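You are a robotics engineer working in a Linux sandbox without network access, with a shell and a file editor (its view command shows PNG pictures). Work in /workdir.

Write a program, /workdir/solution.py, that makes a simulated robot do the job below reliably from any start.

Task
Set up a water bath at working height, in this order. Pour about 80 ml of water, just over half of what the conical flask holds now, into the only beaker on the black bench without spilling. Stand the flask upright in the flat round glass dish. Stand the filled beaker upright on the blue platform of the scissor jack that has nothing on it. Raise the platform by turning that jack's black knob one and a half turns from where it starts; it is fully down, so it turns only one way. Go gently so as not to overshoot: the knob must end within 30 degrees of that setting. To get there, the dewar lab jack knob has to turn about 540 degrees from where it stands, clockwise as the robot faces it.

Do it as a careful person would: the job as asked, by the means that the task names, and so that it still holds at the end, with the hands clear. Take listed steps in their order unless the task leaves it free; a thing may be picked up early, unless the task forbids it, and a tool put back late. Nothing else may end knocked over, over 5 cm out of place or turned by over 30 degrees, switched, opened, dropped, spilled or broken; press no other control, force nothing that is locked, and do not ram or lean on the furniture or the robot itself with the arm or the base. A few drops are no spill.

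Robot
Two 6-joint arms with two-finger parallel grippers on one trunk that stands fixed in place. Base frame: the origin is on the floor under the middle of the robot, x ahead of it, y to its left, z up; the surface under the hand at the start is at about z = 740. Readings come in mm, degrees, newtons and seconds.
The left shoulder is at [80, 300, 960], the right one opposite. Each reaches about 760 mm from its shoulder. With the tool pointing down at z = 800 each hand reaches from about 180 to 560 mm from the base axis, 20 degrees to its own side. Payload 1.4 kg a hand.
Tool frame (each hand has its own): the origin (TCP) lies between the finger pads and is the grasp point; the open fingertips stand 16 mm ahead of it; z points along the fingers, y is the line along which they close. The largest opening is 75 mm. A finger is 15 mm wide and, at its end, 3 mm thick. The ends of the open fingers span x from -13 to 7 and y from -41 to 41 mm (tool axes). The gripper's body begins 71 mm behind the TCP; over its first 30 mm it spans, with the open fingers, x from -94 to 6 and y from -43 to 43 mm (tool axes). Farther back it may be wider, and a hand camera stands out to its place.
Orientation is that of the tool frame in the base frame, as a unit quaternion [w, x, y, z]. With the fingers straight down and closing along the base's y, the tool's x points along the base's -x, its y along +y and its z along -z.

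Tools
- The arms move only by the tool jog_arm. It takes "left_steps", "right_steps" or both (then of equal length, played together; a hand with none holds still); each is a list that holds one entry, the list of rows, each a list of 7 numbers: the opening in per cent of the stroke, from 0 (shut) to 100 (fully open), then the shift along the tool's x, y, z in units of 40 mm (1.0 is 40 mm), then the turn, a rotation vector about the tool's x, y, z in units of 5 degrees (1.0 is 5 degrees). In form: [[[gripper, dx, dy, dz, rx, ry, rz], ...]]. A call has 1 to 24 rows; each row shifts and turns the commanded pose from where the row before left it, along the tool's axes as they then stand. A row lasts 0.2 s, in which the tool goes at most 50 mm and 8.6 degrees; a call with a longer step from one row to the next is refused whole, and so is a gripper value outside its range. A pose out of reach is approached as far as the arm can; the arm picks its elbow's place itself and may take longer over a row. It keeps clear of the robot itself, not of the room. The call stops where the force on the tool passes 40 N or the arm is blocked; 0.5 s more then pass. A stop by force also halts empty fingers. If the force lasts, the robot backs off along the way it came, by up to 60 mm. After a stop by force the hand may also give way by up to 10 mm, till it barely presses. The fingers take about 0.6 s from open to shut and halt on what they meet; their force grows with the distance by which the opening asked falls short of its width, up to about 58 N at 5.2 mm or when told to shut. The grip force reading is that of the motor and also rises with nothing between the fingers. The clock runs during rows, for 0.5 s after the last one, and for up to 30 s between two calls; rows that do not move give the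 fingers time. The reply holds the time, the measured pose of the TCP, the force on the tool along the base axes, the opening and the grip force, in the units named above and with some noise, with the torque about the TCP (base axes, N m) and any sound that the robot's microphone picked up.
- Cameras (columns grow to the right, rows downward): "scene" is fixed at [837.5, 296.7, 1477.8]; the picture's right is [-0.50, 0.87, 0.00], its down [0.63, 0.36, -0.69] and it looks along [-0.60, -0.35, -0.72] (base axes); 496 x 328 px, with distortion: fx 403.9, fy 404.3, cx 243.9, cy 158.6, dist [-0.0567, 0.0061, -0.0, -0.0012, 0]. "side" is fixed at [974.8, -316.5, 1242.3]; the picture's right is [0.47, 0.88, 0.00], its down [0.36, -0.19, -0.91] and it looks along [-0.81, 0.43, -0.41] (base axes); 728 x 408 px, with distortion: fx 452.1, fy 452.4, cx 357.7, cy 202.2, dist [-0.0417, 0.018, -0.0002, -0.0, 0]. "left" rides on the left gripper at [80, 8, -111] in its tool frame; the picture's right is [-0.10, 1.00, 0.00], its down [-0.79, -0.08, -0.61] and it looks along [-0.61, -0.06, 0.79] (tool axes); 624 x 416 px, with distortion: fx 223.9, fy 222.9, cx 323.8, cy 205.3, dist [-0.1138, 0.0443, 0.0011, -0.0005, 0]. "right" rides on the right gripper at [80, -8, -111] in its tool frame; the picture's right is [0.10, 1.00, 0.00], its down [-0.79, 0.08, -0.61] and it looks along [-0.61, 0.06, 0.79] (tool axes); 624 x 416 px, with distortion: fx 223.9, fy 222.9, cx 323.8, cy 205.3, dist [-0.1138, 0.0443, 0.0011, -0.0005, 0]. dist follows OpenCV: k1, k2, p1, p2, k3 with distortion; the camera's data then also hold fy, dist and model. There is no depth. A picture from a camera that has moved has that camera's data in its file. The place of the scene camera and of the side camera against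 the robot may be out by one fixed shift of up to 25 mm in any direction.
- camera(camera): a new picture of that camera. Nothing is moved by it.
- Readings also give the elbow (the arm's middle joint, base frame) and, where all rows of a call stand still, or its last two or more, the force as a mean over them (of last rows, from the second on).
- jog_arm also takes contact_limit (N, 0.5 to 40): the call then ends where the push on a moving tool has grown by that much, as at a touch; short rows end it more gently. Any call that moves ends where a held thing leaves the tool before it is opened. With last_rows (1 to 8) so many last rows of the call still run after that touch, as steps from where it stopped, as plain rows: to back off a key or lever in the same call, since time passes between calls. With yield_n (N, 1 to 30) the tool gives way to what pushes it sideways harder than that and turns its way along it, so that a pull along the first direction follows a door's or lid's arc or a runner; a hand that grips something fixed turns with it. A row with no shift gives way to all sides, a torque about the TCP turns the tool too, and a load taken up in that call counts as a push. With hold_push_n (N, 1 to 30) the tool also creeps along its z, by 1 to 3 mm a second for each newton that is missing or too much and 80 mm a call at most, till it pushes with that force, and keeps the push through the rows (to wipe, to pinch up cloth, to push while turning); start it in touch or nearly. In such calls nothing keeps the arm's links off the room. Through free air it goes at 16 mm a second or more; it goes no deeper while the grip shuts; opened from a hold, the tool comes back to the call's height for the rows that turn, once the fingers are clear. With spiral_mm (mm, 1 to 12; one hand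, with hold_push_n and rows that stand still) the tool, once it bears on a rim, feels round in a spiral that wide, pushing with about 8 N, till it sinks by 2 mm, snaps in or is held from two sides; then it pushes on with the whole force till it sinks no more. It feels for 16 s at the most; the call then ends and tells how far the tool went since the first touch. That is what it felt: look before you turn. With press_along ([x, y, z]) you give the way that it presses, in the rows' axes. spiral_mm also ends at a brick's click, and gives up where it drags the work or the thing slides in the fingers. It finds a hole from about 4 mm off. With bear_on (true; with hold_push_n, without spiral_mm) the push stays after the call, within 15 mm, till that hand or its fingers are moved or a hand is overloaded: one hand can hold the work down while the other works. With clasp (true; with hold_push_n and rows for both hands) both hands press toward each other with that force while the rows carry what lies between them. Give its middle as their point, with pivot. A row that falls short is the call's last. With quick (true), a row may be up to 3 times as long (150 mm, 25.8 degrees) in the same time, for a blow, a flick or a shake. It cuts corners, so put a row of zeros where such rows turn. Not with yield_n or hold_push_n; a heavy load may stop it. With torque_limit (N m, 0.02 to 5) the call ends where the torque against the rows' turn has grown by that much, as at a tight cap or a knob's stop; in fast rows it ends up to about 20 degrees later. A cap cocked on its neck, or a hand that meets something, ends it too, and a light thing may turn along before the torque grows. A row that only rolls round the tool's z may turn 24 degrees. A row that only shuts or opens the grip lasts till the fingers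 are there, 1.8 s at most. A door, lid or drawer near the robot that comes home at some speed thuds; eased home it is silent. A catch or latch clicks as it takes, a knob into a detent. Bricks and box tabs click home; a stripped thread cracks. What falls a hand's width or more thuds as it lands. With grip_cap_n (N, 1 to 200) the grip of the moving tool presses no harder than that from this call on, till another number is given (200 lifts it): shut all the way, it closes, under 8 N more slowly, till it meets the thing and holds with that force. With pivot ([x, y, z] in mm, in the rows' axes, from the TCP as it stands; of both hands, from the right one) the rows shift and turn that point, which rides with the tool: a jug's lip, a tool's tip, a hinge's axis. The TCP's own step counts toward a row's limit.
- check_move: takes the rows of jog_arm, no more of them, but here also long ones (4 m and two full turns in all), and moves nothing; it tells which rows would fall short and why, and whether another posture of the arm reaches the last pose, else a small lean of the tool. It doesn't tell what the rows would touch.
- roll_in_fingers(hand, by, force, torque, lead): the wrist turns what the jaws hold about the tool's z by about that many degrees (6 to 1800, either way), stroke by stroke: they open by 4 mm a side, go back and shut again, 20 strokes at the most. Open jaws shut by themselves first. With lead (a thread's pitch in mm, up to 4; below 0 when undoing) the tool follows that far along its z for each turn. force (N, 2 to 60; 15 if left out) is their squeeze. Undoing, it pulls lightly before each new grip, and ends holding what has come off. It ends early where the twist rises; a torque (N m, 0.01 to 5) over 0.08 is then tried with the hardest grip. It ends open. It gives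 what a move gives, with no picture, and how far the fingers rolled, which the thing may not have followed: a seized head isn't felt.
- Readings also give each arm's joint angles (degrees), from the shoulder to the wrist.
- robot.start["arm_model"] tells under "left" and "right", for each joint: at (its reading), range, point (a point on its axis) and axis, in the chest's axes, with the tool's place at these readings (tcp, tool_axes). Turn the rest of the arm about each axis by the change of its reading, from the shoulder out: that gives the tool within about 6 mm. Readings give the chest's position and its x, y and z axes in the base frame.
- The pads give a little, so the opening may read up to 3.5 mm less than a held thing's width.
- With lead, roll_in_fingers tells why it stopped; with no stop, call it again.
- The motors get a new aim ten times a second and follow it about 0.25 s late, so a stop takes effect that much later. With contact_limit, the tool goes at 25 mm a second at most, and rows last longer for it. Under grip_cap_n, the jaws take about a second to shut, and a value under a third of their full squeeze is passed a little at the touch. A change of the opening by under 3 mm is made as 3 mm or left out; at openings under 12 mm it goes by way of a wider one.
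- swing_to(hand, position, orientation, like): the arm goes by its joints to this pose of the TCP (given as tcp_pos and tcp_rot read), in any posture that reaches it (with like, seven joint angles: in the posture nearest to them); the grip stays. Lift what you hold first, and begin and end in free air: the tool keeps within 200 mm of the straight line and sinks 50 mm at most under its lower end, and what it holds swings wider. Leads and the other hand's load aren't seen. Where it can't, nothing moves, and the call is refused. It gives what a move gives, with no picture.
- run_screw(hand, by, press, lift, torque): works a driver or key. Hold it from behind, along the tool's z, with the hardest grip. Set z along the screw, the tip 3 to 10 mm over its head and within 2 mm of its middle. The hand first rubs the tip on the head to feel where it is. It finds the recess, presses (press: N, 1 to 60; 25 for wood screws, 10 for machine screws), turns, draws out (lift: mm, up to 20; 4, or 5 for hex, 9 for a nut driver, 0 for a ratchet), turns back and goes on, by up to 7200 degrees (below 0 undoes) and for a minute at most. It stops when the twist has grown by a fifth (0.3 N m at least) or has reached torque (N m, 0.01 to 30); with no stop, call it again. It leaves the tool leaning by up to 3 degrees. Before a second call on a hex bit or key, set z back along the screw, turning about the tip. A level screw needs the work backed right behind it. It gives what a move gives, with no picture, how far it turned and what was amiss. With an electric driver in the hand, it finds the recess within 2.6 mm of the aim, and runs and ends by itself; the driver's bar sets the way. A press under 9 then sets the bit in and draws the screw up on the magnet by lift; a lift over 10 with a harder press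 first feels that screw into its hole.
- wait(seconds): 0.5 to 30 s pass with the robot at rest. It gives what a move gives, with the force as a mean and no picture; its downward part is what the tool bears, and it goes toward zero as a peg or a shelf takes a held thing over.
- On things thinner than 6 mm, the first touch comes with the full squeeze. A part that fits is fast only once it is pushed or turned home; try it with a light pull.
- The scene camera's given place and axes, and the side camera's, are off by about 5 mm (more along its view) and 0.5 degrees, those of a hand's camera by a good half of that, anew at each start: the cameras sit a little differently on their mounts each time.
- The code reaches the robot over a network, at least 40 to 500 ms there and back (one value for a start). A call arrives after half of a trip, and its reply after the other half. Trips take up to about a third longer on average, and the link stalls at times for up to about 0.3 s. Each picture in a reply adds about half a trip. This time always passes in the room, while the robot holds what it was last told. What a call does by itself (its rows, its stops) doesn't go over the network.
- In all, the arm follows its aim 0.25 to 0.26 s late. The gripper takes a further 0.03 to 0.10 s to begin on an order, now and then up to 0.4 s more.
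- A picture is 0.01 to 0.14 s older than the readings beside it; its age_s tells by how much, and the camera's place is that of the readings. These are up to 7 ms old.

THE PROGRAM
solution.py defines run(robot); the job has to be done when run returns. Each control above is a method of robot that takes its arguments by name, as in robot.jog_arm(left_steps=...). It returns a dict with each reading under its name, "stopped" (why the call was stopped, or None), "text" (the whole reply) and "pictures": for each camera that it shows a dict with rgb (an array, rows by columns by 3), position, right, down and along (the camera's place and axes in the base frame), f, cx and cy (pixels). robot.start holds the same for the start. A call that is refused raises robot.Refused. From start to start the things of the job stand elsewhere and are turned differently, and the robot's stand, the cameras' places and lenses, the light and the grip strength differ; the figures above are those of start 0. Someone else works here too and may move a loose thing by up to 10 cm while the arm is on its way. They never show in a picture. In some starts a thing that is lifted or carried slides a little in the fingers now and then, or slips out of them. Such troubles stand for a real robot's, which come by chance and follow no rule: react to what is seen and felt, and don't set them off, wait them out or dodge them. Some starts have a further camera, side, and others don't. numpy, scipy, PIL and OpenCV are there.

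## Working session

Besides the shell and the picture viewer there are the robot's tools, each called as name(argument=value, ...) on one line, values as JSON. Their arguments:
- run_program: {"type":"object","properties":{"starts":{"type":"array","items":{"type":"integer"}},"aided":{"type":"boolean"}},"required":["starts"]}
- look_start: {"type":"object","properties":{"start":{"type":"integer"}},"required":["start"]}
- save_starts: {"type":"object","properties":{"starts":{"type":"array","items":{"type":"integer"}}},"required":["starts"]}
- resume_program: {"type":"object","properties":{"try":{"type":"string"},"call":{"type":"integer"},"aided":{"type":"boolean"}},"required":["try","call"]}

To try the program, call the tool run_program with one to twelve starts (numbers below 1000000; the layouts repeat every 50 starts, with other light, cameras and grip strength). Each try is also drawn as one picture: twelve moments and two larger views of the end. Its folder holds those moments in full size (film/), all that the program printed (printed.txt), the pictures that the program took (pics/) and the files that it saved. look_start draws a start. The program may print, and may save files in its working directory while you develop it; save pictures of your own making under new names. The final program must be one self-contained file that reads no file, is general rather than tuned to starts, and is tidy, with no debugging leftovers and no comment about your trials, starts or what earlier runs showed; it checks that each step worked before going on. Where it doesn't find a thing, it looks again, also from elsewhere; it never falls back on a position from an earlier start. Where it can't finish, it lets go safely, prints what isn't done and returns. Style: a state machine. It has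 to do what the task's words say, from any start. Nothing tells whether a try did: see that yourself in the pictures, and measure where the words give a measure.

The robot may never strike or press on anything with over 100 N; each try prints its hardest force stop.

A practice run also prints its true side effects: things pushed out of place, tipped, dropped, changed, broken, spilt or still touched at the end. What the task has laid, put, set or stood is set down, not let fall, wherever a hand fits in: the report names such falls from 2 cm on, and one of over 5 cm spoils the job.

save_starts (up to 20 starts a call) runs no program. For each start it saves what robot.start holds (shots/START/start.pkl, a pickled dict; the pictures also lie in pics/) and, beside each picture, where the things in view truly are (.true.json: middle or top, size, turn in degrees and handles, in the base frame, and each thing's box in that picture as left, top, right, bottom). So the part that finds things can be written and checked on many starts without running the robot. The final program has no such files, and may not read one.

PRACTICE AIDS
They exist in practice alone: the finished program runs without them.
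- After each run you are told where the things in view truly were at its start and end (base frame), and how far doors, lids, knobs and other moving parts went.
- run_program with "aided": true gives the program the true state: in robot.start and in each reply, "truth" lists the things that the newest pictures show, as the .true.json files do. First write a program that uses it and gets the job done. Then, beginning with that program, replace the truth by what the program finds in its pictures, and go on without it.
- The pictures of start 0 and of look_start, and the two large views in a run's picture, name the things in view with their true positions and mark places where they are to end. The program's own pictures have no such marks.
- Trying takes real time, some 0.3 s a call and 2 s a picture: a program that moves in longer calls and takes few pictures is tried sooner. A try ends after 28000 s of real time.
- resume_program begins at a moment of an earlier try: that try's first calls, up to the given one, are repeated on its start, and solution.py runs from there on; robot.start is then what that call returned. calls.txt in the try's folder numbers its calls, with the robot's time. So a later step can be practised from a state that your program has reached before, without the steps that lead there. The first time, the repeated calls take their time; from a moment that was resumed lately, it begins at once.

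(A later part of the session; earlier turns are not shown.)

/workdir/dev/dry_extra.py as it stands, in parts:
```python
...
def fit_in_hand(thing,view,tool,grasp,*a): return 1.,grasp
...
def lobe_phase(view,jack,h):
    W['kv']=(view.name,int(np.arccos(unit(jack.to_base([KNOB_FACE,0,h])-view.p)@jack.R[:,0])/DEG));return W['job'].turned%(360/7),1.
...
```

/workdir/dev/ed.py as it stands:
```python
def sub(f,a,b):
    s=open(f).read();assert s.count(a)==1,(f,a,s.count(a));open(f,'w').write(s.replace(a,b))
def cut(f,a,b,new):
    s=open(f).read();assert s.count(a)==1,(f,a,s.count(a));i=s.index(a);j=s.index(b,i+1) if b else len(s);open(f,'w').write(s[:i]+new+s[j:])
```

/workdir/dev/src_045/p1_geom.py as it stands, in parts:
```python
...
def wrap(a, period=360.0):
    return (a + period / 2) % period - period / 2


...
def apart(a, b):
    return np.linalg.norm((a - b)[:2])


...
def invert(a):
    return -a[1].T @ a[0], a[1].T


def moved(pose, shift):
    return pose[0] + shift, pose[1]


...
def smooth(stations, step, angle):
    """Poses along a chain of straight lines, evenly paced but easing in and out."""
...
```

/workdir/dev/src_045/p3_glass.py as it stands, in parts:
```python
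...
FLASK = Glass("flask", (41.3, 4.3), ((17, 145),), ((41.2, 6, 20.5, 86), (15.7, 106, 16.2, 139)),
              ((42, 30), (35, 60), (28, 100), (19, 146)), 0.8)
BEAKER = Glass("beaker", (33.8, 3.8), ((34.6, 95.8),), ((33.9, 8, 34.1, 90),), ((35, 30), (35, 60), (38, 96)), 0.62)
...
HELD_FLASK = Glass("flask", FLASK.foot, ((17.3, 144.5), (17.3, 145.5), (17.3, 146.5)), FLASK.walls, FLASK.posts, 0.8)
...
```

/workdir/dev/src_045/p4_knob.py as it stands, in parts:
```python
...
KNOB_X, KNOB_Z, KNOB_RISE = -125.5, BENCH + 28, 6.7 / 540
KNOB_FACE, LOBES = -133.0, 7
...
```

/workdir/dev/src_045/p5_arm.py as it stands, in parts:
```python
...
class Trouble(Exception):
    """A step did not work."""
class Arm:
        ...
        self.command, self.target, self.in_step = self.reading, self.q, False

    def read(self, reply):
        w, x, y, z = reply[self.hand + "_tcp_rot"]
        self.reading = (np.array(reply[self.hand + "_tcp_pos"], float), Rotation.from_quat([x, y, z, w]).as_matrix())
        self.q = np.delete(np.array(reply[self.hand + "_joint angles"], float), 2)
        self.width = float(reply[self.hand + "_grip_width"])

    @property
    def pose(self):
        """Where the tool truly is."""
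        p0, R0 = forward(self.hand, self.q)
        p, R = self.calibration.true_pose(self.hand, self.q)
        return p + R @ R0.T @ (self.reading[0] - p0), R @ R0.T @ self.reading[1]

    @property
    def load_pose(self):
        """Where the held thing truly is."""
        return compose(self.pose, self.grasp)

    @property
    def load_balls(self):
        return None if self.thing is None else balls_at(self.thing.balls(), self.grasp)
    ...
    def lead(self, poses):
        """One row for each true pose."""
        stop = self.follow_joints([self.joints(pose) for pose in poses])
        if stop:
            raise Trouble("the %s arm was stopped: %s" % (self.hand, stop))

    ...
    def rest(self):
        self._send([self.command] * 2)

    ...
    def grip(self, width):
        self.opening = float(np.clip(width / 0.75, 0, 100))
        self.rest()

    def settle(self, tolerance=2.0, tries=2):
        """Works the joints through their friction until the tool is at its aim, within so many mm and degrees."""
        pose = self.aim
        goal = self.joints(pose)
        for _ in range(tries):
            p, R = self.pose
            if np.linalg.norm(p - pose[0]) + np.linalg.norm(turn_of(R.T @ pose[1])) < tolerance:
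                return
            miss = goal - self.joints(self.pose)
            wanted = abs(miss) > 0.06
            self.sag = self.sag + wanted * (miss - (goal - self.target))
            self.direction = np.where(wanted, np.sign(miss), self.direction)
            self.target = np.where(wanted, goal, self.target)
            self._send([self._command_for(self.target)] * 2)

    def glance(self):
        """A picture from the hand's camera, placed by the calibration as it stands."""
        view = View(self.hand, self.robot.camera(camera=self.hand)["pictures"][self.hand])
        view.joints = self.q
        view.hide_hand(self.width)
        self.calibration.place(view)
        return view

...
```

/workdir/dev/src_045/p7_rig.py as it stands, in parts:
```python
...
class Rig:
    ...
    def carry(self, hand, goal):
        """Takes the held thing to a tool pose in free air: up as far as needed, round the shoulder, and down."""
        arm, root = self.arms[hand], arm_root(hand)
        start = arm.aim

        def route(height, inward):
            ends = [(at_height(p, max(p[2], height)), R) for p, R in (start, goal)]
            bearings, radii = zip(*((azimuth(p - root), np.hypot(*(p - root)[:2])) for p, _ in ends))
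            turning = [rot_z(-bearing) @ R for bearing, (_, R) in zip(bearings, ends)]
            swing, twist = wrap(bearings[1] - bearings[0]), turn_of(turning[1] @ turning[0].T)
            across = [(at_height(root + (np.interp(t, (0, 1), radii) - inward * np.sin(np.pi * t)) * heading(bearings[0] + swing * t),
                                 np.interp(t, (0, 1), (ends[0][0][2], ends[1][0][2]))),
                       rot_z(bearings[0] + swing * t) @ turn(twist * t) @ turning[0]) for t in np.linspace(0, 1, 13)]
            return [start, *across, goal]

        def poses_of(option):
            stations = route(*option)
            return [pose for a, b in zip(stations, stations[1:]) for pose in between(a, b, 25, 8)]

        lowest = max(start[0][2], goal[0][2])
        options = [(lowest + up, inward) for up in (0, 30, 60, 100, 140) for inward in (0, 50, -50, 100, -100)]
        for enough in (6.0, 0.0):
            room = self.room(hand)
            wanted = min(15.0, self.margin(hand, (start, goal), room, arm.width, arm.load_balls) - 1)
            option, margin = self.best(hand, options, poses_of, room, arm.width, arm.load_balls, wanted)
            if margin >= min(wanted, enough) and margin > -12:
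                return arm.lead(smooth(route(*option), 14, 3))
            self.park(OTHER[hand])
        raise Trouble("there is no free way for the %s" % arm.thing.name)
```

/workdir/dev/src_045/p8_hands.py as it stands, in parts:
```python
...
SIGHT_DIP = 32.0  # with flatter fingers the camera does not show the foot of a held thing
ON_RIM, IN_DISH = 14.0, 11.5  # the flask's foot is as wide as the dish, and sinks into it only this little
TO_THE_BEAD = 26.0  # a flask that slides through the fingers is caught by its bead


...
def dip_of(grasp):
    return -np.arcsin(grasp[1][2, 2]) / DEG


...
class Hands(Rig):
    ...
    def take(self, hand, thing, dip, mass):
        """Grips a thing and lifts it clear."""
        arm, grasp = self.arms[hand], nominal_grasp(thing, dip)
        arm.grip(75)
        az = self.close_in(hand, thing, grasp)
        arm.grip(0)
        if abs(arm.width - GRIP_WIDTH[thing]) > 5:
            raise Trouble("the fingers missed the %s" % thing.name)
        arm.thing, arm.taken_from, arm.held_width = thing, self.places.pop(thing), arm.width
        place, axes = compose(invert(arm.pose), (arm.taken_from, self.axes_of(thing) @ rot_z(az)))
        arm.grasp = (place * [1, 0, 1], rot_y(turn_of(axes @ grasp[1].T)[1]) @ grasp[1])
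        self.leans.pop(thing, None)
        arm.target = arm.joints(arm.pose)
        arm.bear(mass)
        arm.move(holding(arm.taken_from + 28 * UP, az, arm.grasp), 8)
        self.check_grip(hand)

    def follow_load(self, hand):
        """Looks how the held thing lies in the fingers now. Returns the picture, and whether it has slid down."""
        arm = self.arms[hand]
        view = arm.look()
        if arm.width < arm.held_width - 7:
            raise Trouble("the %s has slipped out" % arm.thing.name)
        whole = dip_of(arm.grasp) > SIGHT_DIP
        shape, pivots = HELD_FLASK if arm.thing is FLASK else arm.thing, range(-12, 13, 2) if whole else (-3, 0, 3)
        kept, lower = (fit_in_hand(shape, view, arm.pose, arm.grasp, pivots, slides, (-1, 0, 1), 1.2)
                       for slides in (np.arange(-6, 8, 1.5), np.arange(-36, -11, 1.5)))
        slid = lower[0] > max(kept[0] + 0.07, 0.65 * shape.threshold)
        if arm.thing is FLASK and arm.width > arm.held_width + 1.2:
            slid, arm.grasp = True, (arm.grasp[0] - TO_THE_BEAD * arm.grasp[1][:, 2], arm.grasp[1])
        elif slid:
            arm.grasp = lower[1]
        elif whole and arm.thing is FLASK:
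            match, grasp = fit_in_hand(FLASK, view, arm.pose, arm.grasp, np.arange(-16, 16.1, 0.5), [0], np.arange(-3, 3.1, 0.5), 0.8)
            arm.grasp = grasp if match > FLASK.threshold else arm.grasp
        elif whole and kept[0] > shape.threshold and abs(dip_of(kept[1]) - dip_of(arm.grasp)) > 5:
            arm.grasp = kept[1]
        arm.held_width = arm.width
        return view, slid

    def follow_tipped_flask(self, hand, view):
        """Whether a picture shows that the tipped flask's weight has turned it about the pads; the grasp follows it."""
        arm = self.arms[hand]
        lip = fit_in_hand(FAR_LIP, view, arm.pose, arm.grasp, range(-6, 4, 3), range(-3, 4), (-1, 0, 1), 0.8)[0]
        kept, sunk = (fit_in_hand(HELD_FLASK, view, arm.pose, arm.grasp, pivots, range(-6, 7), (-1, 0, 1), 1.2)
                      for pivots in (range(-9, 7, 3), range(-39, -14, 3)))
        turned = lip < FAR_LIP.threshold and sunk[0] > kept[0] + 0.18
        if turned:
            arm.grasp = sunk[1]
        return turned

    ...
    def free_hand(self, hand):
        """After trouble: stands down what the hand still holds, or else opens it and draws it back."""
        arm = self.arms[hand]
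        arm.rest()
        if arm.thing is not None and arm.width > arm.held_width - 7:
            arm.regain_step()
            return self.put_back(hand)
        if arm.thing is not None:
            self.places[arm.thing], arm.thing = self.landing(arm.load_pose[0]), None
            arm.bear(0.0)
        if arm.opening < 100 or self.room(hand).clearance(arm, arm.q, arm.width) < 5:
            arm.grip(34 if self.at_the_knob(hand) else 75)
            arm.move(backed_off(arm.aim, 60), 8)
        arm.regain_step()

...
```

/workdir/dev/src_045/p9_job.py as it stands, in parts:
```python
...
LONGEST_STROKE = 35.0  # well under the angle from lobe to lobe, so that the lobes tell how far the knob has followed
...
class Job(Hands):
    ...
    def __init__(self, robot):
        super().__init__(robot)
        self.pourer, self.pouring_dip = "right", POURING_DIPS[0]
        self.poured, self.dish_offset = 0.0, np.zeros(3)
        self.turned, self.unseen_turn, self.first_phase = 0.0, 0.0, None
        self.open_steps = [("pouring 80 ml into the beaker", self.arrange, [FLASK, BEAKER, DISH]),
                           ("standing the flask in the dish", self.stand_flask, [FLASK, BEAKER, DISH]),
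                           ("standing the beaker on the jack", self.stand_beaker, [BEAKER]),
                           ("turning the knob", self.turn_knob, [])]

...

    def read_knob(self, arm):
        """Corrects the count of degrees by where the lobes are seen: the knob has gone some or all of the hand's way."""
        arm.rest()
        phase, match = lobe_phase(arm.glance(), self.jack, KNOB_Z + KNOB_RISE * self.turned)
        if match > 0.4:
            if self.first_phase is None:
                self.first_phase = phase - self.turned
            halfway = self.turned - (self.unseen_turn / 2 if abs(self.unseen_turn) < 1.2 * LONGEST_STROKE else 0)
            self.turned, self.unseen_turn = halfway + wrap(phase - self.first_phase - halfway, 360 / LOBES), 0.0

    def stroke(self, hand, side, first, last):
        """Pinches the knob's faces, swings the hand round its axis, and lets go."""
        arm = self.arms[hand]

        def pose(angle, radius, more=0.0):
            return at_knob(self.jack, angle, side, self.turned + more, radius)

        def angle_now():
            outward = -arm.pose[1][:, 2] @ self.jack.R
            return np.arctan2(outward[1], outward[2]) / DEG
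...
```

```bash
cd /workdir && python3 - <<'EOF'
exec(open('/workdir/dev/ed.py').read())
J,H,A,R='src/p9_job.py','src/p8_hands.py','src/p5_arm.py','src/p7_rig.py'
cut(J,'    def read_knob(self, arm):','    def stroke(','''    def read_knob(self, arm):
        """Corrects the count of degrees by where the lobes are seen; a large correction needs two pictures in a row."""
        arm.rest()
        phase, match = lobe_phase(arm.glance(), self.jack, KNOB_Z + KNOB_RISE * self.turned)
        if match < 0.4:
            return
        if self.first_phase is None:
            self.first_phase = phase - self.turned
        miss = wrap(phase - self.first_phase - self.turned, 360 / LOBES)
        if abs(miss) > 8:
            slipped = self.doubtful_miss - np.clip(self.unseen_turn, -LONGEST_STROKE, LONGEST_STROKE) / 3
            miss = slipped + wrap(miss - slipped, 360 / LOBES)
        if abs(miss) > 8 and not self.doubtful_miss:
            self.doubtful_miss = miss
        else:
            self.turned, self.doubtful_miss = self.turned + miss, 0.0
        self.unseen_turn = 0.0

''')
sub(J,'self.turned, self.unseen_turn, self.first_phase = 0.0, 0.0, None','self.turned, self.unseen_turn, self.doubtful_miss, self.first_phase = 0.0, 0.0, 0.0, None')
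sub(A,'''    @property
    def aim(self):''','''    @property
    def holds(self):
        """Whether the thing that was taken still keeps the fingers apart."""
        return self.thing is not None and self.width > max(self.held_width - 7, 0.75 * self.opening + 0.8)

    @property
    def aim(self):''')
sub(A,'''    def settle(self,''','''    def feel_load(self):
        """Whether the held thing has slid down to its lip, which parts the fingers; the grasp follows it."""
        if not self.holds:
            raise Trouble("the %s has slipped out" % self.thing.name)
        slid, self.held_width = self.width > self.held_width + 1.2, self.width
        if slid:
            to_lip = self.thing.height - 3 - invert(self.grasp)[0][2]
            self.grasp = moved(self.grasp, -to_lip * self.grasp[1][:, 2])
        return slid

    def convey(self, poses):
        """Leads the held thing along in short legs, so that a slide is felt before the thing runs into anything."""
        for k in range(0, len(poses), 3):
            self.lead(poses[k:k + 3])
            if self.feel_load():
                raise Trouble("the %s has slid in the fingers" % self.thing.name)

    def settle(self,''')
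sub(R,'return arm.lead(smooth(route(*option), 14, 3))','return arm.convey(smooth(route(*option), 14, 3))')
sub(H,'TO_THE_BEAD = 26.0  # a flask that slides through the fingers is caught by its bead\n','LIGHT_SQUEEZE = 3.2  # mm; fingers that were told to shut would flick a slipping beaker over\n')
sub(H,'''        arm.thing, arm.taken_from, arm.held_width = thing''','''        if thing is BEAKER:
            arm.grip(arm.width - LIGHT_SQUEEZE)
        arm.thing, arm.taken_from, arm.held_width = thing''')
cut(H,'''        if arm.width < arm.held_width - 7:
            raise''','    def follow_tipped_flask','''        if arm.feel_load():
            return view, True
        whole = dip_of(arm.grasp) > SIGHT_DIP
        shape, pivots = HELD_FLASK if arm.thing is FLASK else arm.thing, range(-12, 13, 2) if whole else (-3, 0, 3)
        kept, lower = (fit_in_hand(shape, view, arm.pose, arm.grasp, pivots, slides, (-1, 0, 1), 1.2)
                       for slides in (np.arange(-6, 8, 1.5), np.arange(-36, -11, 1.5)))
        slid = lower[0] > max(kept[0] + 0.07, 0.65 * shape.threshold)
        if slid:
            arm.grasp = lower[1]
        elif whole and arm.thing is FLASK:
            match, grasp = fit_in_hand(FLASK, view, arm.pose, arm.grasp, np.arange(-16, 16.1, 0.5), [0], np.arange(-3, 3.1, 0.5), 0.8)
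            arm.grasp = grasp if match > FLASK.threshold else arm.grasp
        elif whole and kept[0] > shape.threshold and abs(dip_of(kept[1]) - dip_of(arm.grasp)) > 7:
            arm.grasp = kept[1]
        return view, slid

''')
sub(H,'if arm.thing is not None and arm.width > arm.held_width - 7:','if arm.holds:')
EOF
grep -n "held_width\|def moved\|def smooth" -A0 src/*.py | cut -c1-150; sed -n '/^def moved/,/^$/p;/^def smooth/,/^$/p' src/p1_geom.py; cat dev/dry_extra.py | head -40
```

```text
src/p1_geom.py:87:def moved(pose, shift):
--
src/p1_geom.py:102:def smooth(stations, step, angle):
--
src/p5_arm.py:18:        self.thing, self.grasp, self.taken_from, self.mass, self.held_width = None, None, None, 0.0, 0.0
--
src/p5_arm.py:47:        return self.thing is not None and self.width > max(self.held_width - 7, 0.75 * self.opening + 0.8)
--
src/p5_arm.py:151:        slid, self.held_width = self.width > self.held_width + 1.2, self.width
--
src/p8_hands.py:113:        arm.thing, arm.taken_from, arm.held_width = thing, self.places.pop(thing), arm.width
def moved(pose, shift):
    return pose[0] + shift, pose[1]

def smooth(stations, step, angle):
    """Poses along a chain of straight lines, evenly paced but easing in and out."""
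    lengths = [max(np.linalg.norm(b[0] - a[0]) / step, np.linalg.norm(turn_of(a[1].T @ b[1])) / angle, 1e-6)
               for a, b in zip(stations, stations[1:])]
    gone = np.r_[0, np.cumsum(lengths)]
    n = int(np.ceil(gone[-1])) + 3
    pace = np.cumsum(np.minimum(np.minimum(np.arange(1, n + 1), np.arange(n, 0, -1)), 4))
    poses = []
    for t in np.interp(pace / pace[-1] * gone[-1], gone, np.arange(len(gone))):
        i = min(int(t), len(lengths) - 1)
        (p, R), (p1, R1) = stations[i:i + 2]
        poses.append((p + (p1 - p) * (t - i), R @ turn(turn_of(R.T @ R1) * (t - i))))
    return poses

LevelGauge.__init__=lambda s,v,p,d:None
LevelGauge.millilitres=lambda s,v:W['ml']
def fit_in_hand(thing,view,tool,grasp,*a): return 1.,grasp
Glass.fit_lean=lambda s,v,p:(1.1,p,np.zeros(3))
def touch_down(s,hand,place,az):
    a=s.arms[hand];a.move(holding(place,az,a.grasp),3);return place[2]
Hands.touch_down=touch_down
def lobe_phase(view,jack,h):
    W['kv']=(view.name,int(np.arccos(unit(jack.to_base([KNOB_FACE,0,h])-view.p)@jack.R[:,0])/DEG));return W['job'].turned%(360/7),1.
if os.environ.get('LEAN'):
    def fit_lean(s,v,p):
        W['nl']=W.get('nl',0)+1
        return 1.1,p,(12*heading(np.random.uniform(0,360)) if W['nl']<3 else np.zeros(3))
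    Glass.fit_lean=fit_lean
    _cf=Job.check_flask
    def check_flask(s):
        try: return _cf(s)
        except Trouble: return s.recover
    Job.check_flask=check_flask
Glass.hide_in=lambda *a:None
Arm.regain_step=lambda s:None
def real_gap(own,r,others):
    p=np.c_[own[:,:2],np.full(len(own),760)]
    g=[box_gap(p,(*-PLATE_HALF,0),(*PLATE_HALF,900)),box_gap(p,(-133,-27,0),(0,27,900)),box_gap(p,(138,130,0),(900,900,900)),
       post_gap(p,np.array([60,360]),30,900),post_gap(p,np.array([60,440]),30,900),box_gap(p,(4,-470,0),(92,-330,900)),box_gap(p,(120,-900,0),(900,-285,900)),
       p[:,0]-BENCH_EDGE+10]+[post_gap(p,o,ro,900) for o,ro in others]
    return np.min(g,0)-r
```

```bash
cd /workdir && cat build.sh && wc -l src/*.py && ls dev | head -80
```

```text
#!/bin/bash
# build.sh [experiment]   (no arg = final; 'log' = full job with logging)
cd /workdir
if [ -n "$1" ]; then cat src/p[1-9]*.py dev/devlib.py dev/trace.py dev/$1.py > solution.py; else cat src/p*.py > solution.py; fi
python3 -m py_compile solution.py
  177 src/p1_geom.py
  296 src/p2_cal.py
  144 src/p3_glass.py
   26 src/p4_knob.py
  192 src/p5_arm.py
  126 src/p6_plan.py
  260 src/p7_rig.py
  241 src/p8_hands.py
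  467 src/p9_job.py
 1929 total
bk.py
cal0.pkl
cal1.pkl
cam.py
devlib.py
devlib_old.py
drift.py
dry.py
dry_extra.py
e1.py
e10.py
e11.py
e12.py
e2.py
e3.py
e4.py
e5.py
e6.py
e7.py
e8.py
e9.py
ed.py
f.py
f1.py
f2.py
f3.py
g1.py
gauge.pkl
gcache.py
gt.py
gt2.py
gt3.py
gv.py
gw.py
h1.py
h2.py
h3.py
h4.py
h5.py
h6.py
jk.py
k.py
k1.py
k2.py
k3.py
kcache.py
kin.py
knobs.pkl
kt2.py
kv.py
load.py
log.py
mc.py
moves.py
mv.py
pf.py
pv.py
q.py
q2.py
q3.py
rowfit.py
s.py
scache.py
slip.py
slips.py
sp.py
src_013
src_020
src_025
src_027
src_031
src_032
src_035
src_039
src_043
src_045
st.py
st2.py
st3.py
st4.py
```

```bash
cd /workdir && cat src/p5_arm.py
```

```text
# ---------------------------------------------------------------- moving an arm

class Trouble(Exception):
    """A step did not work."""


class Arm:
    """Moves one hand to true poses, allowing for the calibration and for the lag and sag of its soft joints."""

    STIFFNESS = np.array([80.0, 80, 80, 10, 10, 10])

    def __init__(self, robot, hand, calibration):
        self.robot, self.hand, self.calibration = robot, hand, calibration
        self.opening = 100.0
        self.sag, self.direction = np.zeros(6), np.zeros(6)
        self.thing, self.grasp, self.taken_from, self.mass, self.held_width = None, None, None, 0.0, 0.0
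        self.read(robot.start)
        self.command, self.target, self.in_step = self.reading, self.q, False

    def read(self, reply):
        w, x, y, z = reply[self.hand + "_tcp_rot"]
        self.reading = (np.array(reply[self.hand + "_tcp_pos"], float), Rotation.from_quat([x, y, z, w]).as_matrix())
        self.q = np.delete(np.array(reply[self.hand + "_joint angles"], float), 2)
        self.width = float(reply[self.hand + "_grip_width"])

    @property
    def pose(self):
        """Where the tool truly is."""
        p0, R0 = forward(self.hand, self.q)
        p, R = self.calibration.true_pose(self.hand, self.q)
        return p + R @ R0.T @ (self.reading[0] - p0), R @ R0.T @ self.reading[1]

    @property
    def load_pose(self):
        """Where the held thing truly is."""
        return compose(self.pose, self.grasp)

    @property
    def load_balls(self):
        return None if self.thing is None else balls_at(self.thing.balls(), self.grasp)

    @property
    def holds(self):
        """Whether the thing that was taken still keeps the fingers apart."""
        return self.thing is not None and self.width > max(self.held_width - 7, 0.75 * self.opening + 0.8)

    @property
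    def aim(self):
        """The true pose that the tool was last sent to."""
        return self.calibration.true_pose(self.hand, self.target)

    def joints(self, pose):
        q = self.calibration.joints_for(self.hand, pose)
        if joint_margin(q) < -6:
            raise Trouble("a pose is out of the %s arm's reach" % self.hand)
        return np.clip(q, JOINT_LOW + 1, JOINT_HIGH - 1)

    def lag(self, q):
        """Degrees by which friction holds each joint back; the shoulder's grows with the reach."""
        reach = np.hypot(*(forward(self.hand, q)[0] - arm_root(self.hand))[:2])
        return np.array([0.18, max(0.2, (reach - 90) / 480), 0.42, 0.27, 0.25, 0.27])

    def droop(self, q):
        """Degrees by which the load pulls each joint off its command."""
        if not self.mass:
            return np.zeros(6)
        centre = (self.grasp[0] + 45 * self.grasp[1][:, 2], np.eye(3))
        heights = np.array([compose(forward(self.hand, q + d), centre)[0][2] for d in np.vstack([np.zeros(6), np.eye(6)])])
        return -9.81e-3 * self.mass * (heights[1:] - heights[0]) / DEG ** 2 / self.STIFFNESS

    def _command_for(self, q):
        moving = abs(q - self.target) > 0.04
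        self.direction = np.where(moving, np.sign(q - self.target), self.direction)
        self.target = q
        command = q + self.sag + self.lag(q) * self.direction - self.droop(q)
        return forward(self.hand, np.clip(command, JOINT_LOW + 0.3, JOINT_HIGH - 0.3))

    def _send(self, commands):
        """Plays commanded poses as rows, rounded as the robot rounds them. Returns why it stopped, or None."""
        rows = []
        for command in commands:
            for pose in between(self.command, command, 48, 8.4):
                shift, axes = compose(invert(self.command), pose)
                shift, twist = shift.round(1), turn_of(axes).round(2)
                rows.append([self.opening, *(shift / 40), *(twist / 5)])
                self.command = compose(self.command, (shift, turn(twist)))
        for k in range(0, len(rows), 24):
            steps = [[[float(x) for x in row] for row in rows[k:k + 24]]]
            reply = self.robot.jog_arm(**{self.hand + "_steps": steps})
            self.read(reply)
            stop = reply["stopped"] or ("out of reach" if "hand out of reach" in reply["text"] else None)
            if stop:
                self.command, self.target, self.direction = self.reading, self.q, np.zeros(6)
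                self.in_step = False
                return stop
        return None

    def regain_step(self):
        """At first and after a stop the commanded pose is known only roughly; an absolute move makes it exact."""
        if self.in_step:
            return
        x, y, z, w = Rotation.from_matrix(self.command[1]).as_quat()
        try:
            reply = self.robot.swing_to(hand=self.hand, position=self.command[0].tolist(), orientation=[w, x, y, z],
                                        like=np.insert(self.q, 2, 0).tolist())
        except self.robot.Refused:
            return
        self.read(reply)
        self.in_step = not reply["stopped"]

    def lead(self, poses):
        """One row for each true pose."""
        stop = self.follow_joints([self.joints(pose) for pose in poses])
        if stop:
            raise Trouble("the %s arm was stopped: %s" % (self.hand, stop))

    def follow_joints(self, path):
        return self._send([self._command_for(q) for q in path])

    def move(self, pose, step=20.0, angle=5.0):
        """Straight line to a true pose."""
        self.lead(smooth([self.aim, pose], step, angle))

    def rest(self):
        self._send([self.command] * 2)

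    def bear(self, mass):
        """Takes up a weight (kg), or hands it over to what the thing stands on, without moving the tool."""
        commands, sag = [], self.sag
        for share, self.mass in zip(np.linspace(1, 0, 6), np.linspace(self.mass, mass, 6)):
            self.sag, self.direction = sag * share, self.direction * share
            commands.append(self._command_for(self.target))
        self._send(commands[1:])

    def relax(self):
        """Stops pressing and bearing: commands the pose that the tool has."""
        self.sag, self.direction, self.mass = np.zeros(6), np.zeros(6), 0.0
        self.target = self.joints(self.pose)
        self._send(between(self.command, self._command_for(self.target), 3, 1))

    def grip(self, width):
        self.opening = float(np.clip(width / 0.75, 0, 100))
        self.rest()

    def feel_load(self):
        """Whether the held thing has slid down to its lip, which parts the fingers; the grasp follows it."""
        if not self.holds:
            raise Trouble("the %s has slipped out" % self.thing.name)
        slid, self.held_width = self.width > self.held_width + 1.2, self.width
        if slid:
            to_lip = self.thing.height - 3 - invert(self.grasp)[0][2]
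            self.grasp = moved(self.grasp, -to_lip * self.grasp[1][:, 2])
        return slid

    def convey(self, poses):
        """Leads the held thing along in short legs, so that a slide is felt before the thing runs into anything."""
        for k in range(0, len(poses), 3):
            self.lead(poses[k:k + 3])
            if self.feel_load():
                raise Trouble("the %s has slid in the fingers" % self.thing.name)

    def settle(self, tolerance=2.0, tries=2):
        """Works the joints through their friction until the tool is at its aim, within so many mm and degrees."""
        pose = self.aim
        goal = self.joints(pose)
        for _ in range(tries):
            p, R = self.pose
            if np.linalg.norm(p - pose[0]) + np.linalg.norm(turn_of(R.T @ pose[1])) < tolerance:
                return
            miss = goal - self.joints(self.pose)
            wanted = abs(miss) > 0.06
            self.sag = self.sag + wanted * (miss - (goal - self.target))
            self.direction = np.where(wanted, np.sign(miss), self.direction)
            self.target = np.where(wanted, goal, self.target)
            self._send([self._command_for(self.target)] * 2)

    def glance(self):
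        """A picture from the hand's camera, placed by the calibration as it stands."""
        view = View(self.hand, self.robot.camera(camera=self.hand)["pictures"][self.hand])
        view.joints = self.q
        view.hide_hand(self.width)
        self.calibration.place(view)
        return view

    def look(self, spread=0.3):
        """A picture taken at rest; where it shows the jack, it also improves the calibration."""
        self.rest()
        view = self.glance()
        self.calibration.add(view, spread)
        return view
```

```bash
cd /workdir && cat src/p8_hands.py
```

```text
# ---------------------------------------------------------------- handling the glassware

GRIP_HEIGHT, GRIP_WIDTH = {FLASK: 117.0, BEAKER: 50.0}, {FLASK: 35.5, BEAKER: 69.0}
AZIMUTHS = sorted(range(-110, 111, 10), key=abs)
SIGHT_DIP = 32.0  # with flatter fingers the camera does not show the foot of a held thing
ON_RIM, IN_DISH = 14.0, 11.5  # the flask's foot is as wide as the dish, and sinks into it only this little
LIGHT_SQUEEZE = 3.2  # mm; fingers that were told to shut would flick a slipping beaker over


def nominal_grasp(thing, dip):
    """The thing's pose in the tool's axes, with the fingers `dip` degrees below level; its own x is where they head."""
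    return invert((GRIP_HEIGHT[thing] * UP, tool_axes(0, dip)))


def dip_of(grasp):
    return -np.arcsin(grasp[1][2, 2]) / DEG


def holding(place, az, grasp, axes=np.eye(3)):
    """The tool's pose when what it holds is at a place, upright unless `axes` lean, and the fingers head to `az`."""
    return compose((place, axes @ rot_z(az)), invert(grasp))


def backed_off(pose, distance):
    return moved(pose, -distance * pose[1][:, 2])


def sighting(grip, grasp, distance=75.0):
    """A pose short of a grip, with the fingers dipped so far that the camera shows the whole thing."""
    p, R = backed_off(grip, distance)
    return p, R @ rot_y(max(10.0, 43 - dip_of(grasp)))


class Hands(Rig):
    """Takes things and stands them down."""

    def plan_grip(self, hand, thing, place, grasp, axes=np.eye(3)):
        """From which azimuth the hand can take the thing at a place, or leave it there: (azimuth, margin)."""
        bearing = azimuth(place - arm_root(hand))
        there = [other for other, known in self.places.items() if other is thing or apart(known, place) < 25]

        def poses_of(az):
            pose = holding(place, az, grasp, axes)
            return pose, backed_off(pose, 75), moved(pose, 30 * UP), sighting(pose, grasp), sighting(pose, grasp, 48)

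        return self.best(hand, [bearing + a for a in AZIMUTHS], poses_of, self.room(hand, there, PARKED), plenty=20)

    def plan_transfer(self, thing, goals, hands, dips):
        """The first hand, dip and goal with room to take the thing from its place to there, else the roomiest."""
        best = (None, 2.0)
        for hand, dip in itertools.product(hands, dips):
            grasp = nominal_grasp(thing, dip)
            at_start = self.plan_grip(hand, thing, self.places[thing], grasp, self.axes_of(thing))[1]
            for goal in goals if at_start > best[1] else ():
                margin = min(at_start, self.plan_grip(hand, thing, goal, grasp)[1])
                if margin >= 12:
                    return hand, dip, goal
                if margin > best[1]:
                    best = ((hand, dip, goal), margin)
        if best[0] is None:
            raise Trouble("there is no room to move the %s" % thing.name)
        return best[0]

    def spare_places(self, hand, thing, grasp, near, needed):
        """Free places on the bench where the hand can leave the thing with this margin, the nearest first."""
        spots = self.jack.to_base(plan_grid((-50, 0), 300, 20, BENCH).reshape(-1, 3))
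        gaps = self.room(hand, [thing], PARKED).gaps(np.c_[spots + 20 * UP, np.full(len(spots), thing.radius)], False)
        spots = spots[(gaps > 30) & (self.jack.to_own(spots)[:, 0] > BENCH_EDGE + 50)]
        return (spot for spot in sorted(spots, key=lambda spot: apart(spot, near))
                if self.plan_grip(hand, thing, spot, grasp)[1] > needed)

    def close_in(self, hand, thing, grasp):
        """Brings the open fingers round a thing, looking as it goes. Returns the azimuth to which they head."""
        arm = self.arms[hand]
        for _ in range(5):
            known, axes = self.places[thing], self.axes_of(thing)
            az, margin = self.plan_grip(hand, thing, known, grasp, axes)
            if margin < 2:
                raise Trouble("the %s cannot be gripped where it stands" % thing.name)
            self.go(hand, sighting(holding(known, az, grasp, axes), grasp))
            place = self.spot(thing, arm.look())
            hidden = place is None
            place = self.places[thing] = self.locate(thing, hand) if hidden else place
            if np.linalg.norm(place - known) > 7:
                continue
            if hidden:
                self.go(hand, sighting(holding(place, az, grasp, axes), grasp))
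            arm.move(sighting(holding(place, az, grasp, axes), grasp, 48), 10)
            nearer, match = (place, 1.0) if hidden else thing.refine([arm.look()], place, axes)
            if match > 0.6 * thing.threshold and apart(nearer, place) < 4:
                self.places[thing] = (place + nearer) / 2
                grip = holding(self.places[thing], az, grasp, axes)
                arm.move(backed_off(grip, 35), 8)
                arm.settle()
                arm.move(grip, 7)
                arm.settle()
                return az
            arm.move(sighting(holding(place, az, grasp, axes), grasp), 10)
        raise Trouble("the %s does not stay in place" % thing.name)

    def take(self, hand, thing, dip, mass):
        """Grips a thing and lifts it clear."""
        arm, grasp = self.arms[hand], nominal_grasp(thing, dip)
        arm.grip(75)
        az = self.close_in(hand, thing, grasp)
        arm.grip(0)
        if abs(arm.width - GRIP_WIDTH[thing]) > 5:
            raise Trouble("the fingers missed the %s" % thing.name)
        if thing is BEAKER:
            arm.grip(arm.width - LIGHT_SQUEEZE)
        arm.thing, arm.taken_from, arm.held_width = thing, self.places.pop(thing), arm.width
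        place, axes = compose(invert(arm.pose), (arm.taken_from, self.axes_of(thing) @ rot_z(az)))
        arm.grasp = (place * [1, 0, 1], rot_y(turn_of(axes @ grasp[1].T)[1]) @ grasp[1])
        self.leans.pop(thing, None)
        arm.target = arm.joints(arm.pose)
        arm.bear(mass)
        arm.move(holding(arm.taken_from + 28 * UP, az, arm.grasp), 8)
        self.check_grip(hand)

    def follow_load(self, hand):
        """Looks how the held thing lies in the fingers now. Returns the picture, and whether it has slid down."""
        arm = self.arms[hand]
        view = arm.look()
        if arm.feel_load():
            return view, True
        whole = dip_of(arm.grasp) > SIGHT_DIP
        shape, pivots = HELD_FLASK if arm.thing is FLASK else arm.thing, range(-12, 13, 2) if whole else (-3, 0, 3)
        kept, lower = (fit_in_hand(shape, view, arm.pose, arm.grasp, pivots, slides, (-1, 0, 1), 1.2)
                       for slides in (np.arange(-6, 8, 1.5), np.arange(-36, -11, 1.5)))
        slid = lower[0] > max(kept[0] + 0.07, 0.65 * shape.threshold)
        if slid:
            arm.grasp = lower[1]
        elif whole and arm.thing is FLASK:
            match, grasp = fit_in_hand(FLASK, view, arm.pose, arm.grasp, np.arange(-16, 16.1, 0.5), [0], np.arange(-3, 3.1, 0.5), 0.8)
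            arm.grasp = grasp if match > FLASK.threshold else arm.grasp
        elif whole and kept[0] > shape.threshold and abs(dip_of(kept[1]) - dip_of(arm.grasp)) > 7:
            arm.grasp = kept[1]
        return view, slid

    def follow_tipped_flask(self, hand, view):
        """Whether a picture shows that the tipped flask's weight has turned it about the pads; the grasp follows it."""
        arm = self.arms[hand]
        lip = fit_in_hand(FAR_LIP, view, arm.pose, arm.grasp, range(-6, 4, 3), range(-3, 4), (-1, 0, 1), 0.8)[0]
        kept, sunk = (fit_in_hand(HELD_FLASK, view, arm.pose, arm.grasp, pivots, range(-6, 7), (-1, 0, 1), 1.2)
                      for pivots in (range(-9, 7, 3), range(-39, -14, 3)))
        turned = lip < FAR_LIP.threshold and sunk[0] > kept[0] + 0.18
        if turned:
            arm.grasp = sunk[1]
        return turned

    def check_grip(self, hand):
        """Makes sure that the thing is still held as it was taken. Returns the picture."""
        view, slid = self.follow_load(hand)
        if slid:
            raise Trouble("the %s has slid in the fingers" % self.arms[hand].thing.name)
        return view

    def bring(self, hand, place, height):
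        """Carries the held thing to hang upright over a place. Returns the azimuth to which the fingers head."""
        arm = self.arms[hand]
        az, margin = self.plan_grip(hand, arm.thing, place, arm.grasp)
        if margin < 0:
            raise Trouble("the %s cannot be set down there" % arm.thing.name)
        self.carry(hand, holding(place + height * UP, az, arm.grasp))
        return az

    def touch_down(self, hand, place, az):
        """Lowers the held thing toward a place in small steps. Returns the height at which it stops following, or None."""
        arm = self.arms[hand]
        arm.move(holding(place + 6 * UP, az, arm.grasp), 3)
        for _ in range(8):
            before = arm.load_pose[0][2]
            arm.lead(between(arm.aim, moved(arm.aim, -3 * UP), 1.6, 1))
            if before - arm.load_pose[0][2] < 1.2 and arm.pose[0][2] > arm.aim[0][2] + 2:
                return arm.load_pose[0][2]
        return None

    def lower(self, hand, place):
        """Lowers the held thing upright onto a place. Returns whether it came all the way down."""
        arm = self.arms[hand]
        foot, axes = arm.load_pose
        if apart(foot, place) < 15 and foot[2] < place[2] + 12:
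            az = azimuth(axes[:, 0])
        else:
            az = self.bring(hand, place, 28)
            self.follow_load(hand)
            arm.move(holding(place + 18 * UP, az, arm.grasp), 6)
            arm.settle(tolerance=2.5, tries=3)
        self.touch_down(hand, place, az)
        return arm.load_pose[0][2] < place[2] + 11

    def stand(self, hand, place):
        """Sets the held thing down at a place; if something is in the way there, at a spare place on the bench."""
        arm = self.arms[hand]
        if not self.lower(hand, place) and place[2] == BENCH:
            arm.move(moved(arm.aim, 35 * UP), 8)
            spare = (spot for spot in self.spare_places(hand, arm.thing, arm.grasp, place, 9) if apart(spot, place) > 110)
            place = next(spare, place)
            self.lower(hand, place)
        self.let_go(hand, place)

    def put_back(self, hand, suits=lambda place: True):
        """Stands the held thing on the bench: where it came from, or else on the nearest spare place that suits."""
        arm = self.arms[hand]
        places = itertools.chain([arm.taken_from] if arm.taken_from[2] == BENCH else [],
                                 self.spare_places(hand, arm.thing, arm.grasp, arm.taken_from, 6))
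        self.stand(hand, next(filter(suits, places), arm.taken_from))

    def let_go(self, hand, place):
        """Hands the weight over to the support, opens the fingers and draws them away."""
        arm = self.arms[hand]
        arm.relax()
        self.places[arm.thing], arm.thing = place, None
        arm.grip(75)
        arm.move(backed_off(arm.aim, 75), 8)

    def free_hand(self, hand):
        """After trouble: stands down what the hand still holds, or else opens it and draws it back."""
        arm = self.arms[hand]
        arm.rest()
        if arm.holds:
            arm.regain_step()
            return self.put_back(hand)
        if arm.thing is not None:
            self.places[arm.thing], arm.thing = self.landing(arm.load_pose[0]), None
            arm.bear(0.0)
        if arm.opening < 100 or self.room(hand).clearance(arm, arm.q, arm.width) < 5:
            arm.grip(34 if self.at_the_knob(hand) else 75)
            arm.move(backed_off(arm.aim, 60), 8)
        arm.regain_step()

    def landing(self, point):
        """Where a thing comes to stand that leaves the fingers at this point."""
        if (abs(self.jack.to_own(point)[:2]) < PLATE_HALF + 15).all():
            return at_height(point, PLATE_TOP)
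        return at_height(point, BENCH + IN_DISH * (DISH in self.places and apart(point, self.places[DISH]) < 20))

    def at_the_knob(self, hand):
        return np.linalg.norm(self.jack.to_own(self.arms[hand].pose[0]) - [KNOB_X, 0, KNOB_Z]) < 66
```

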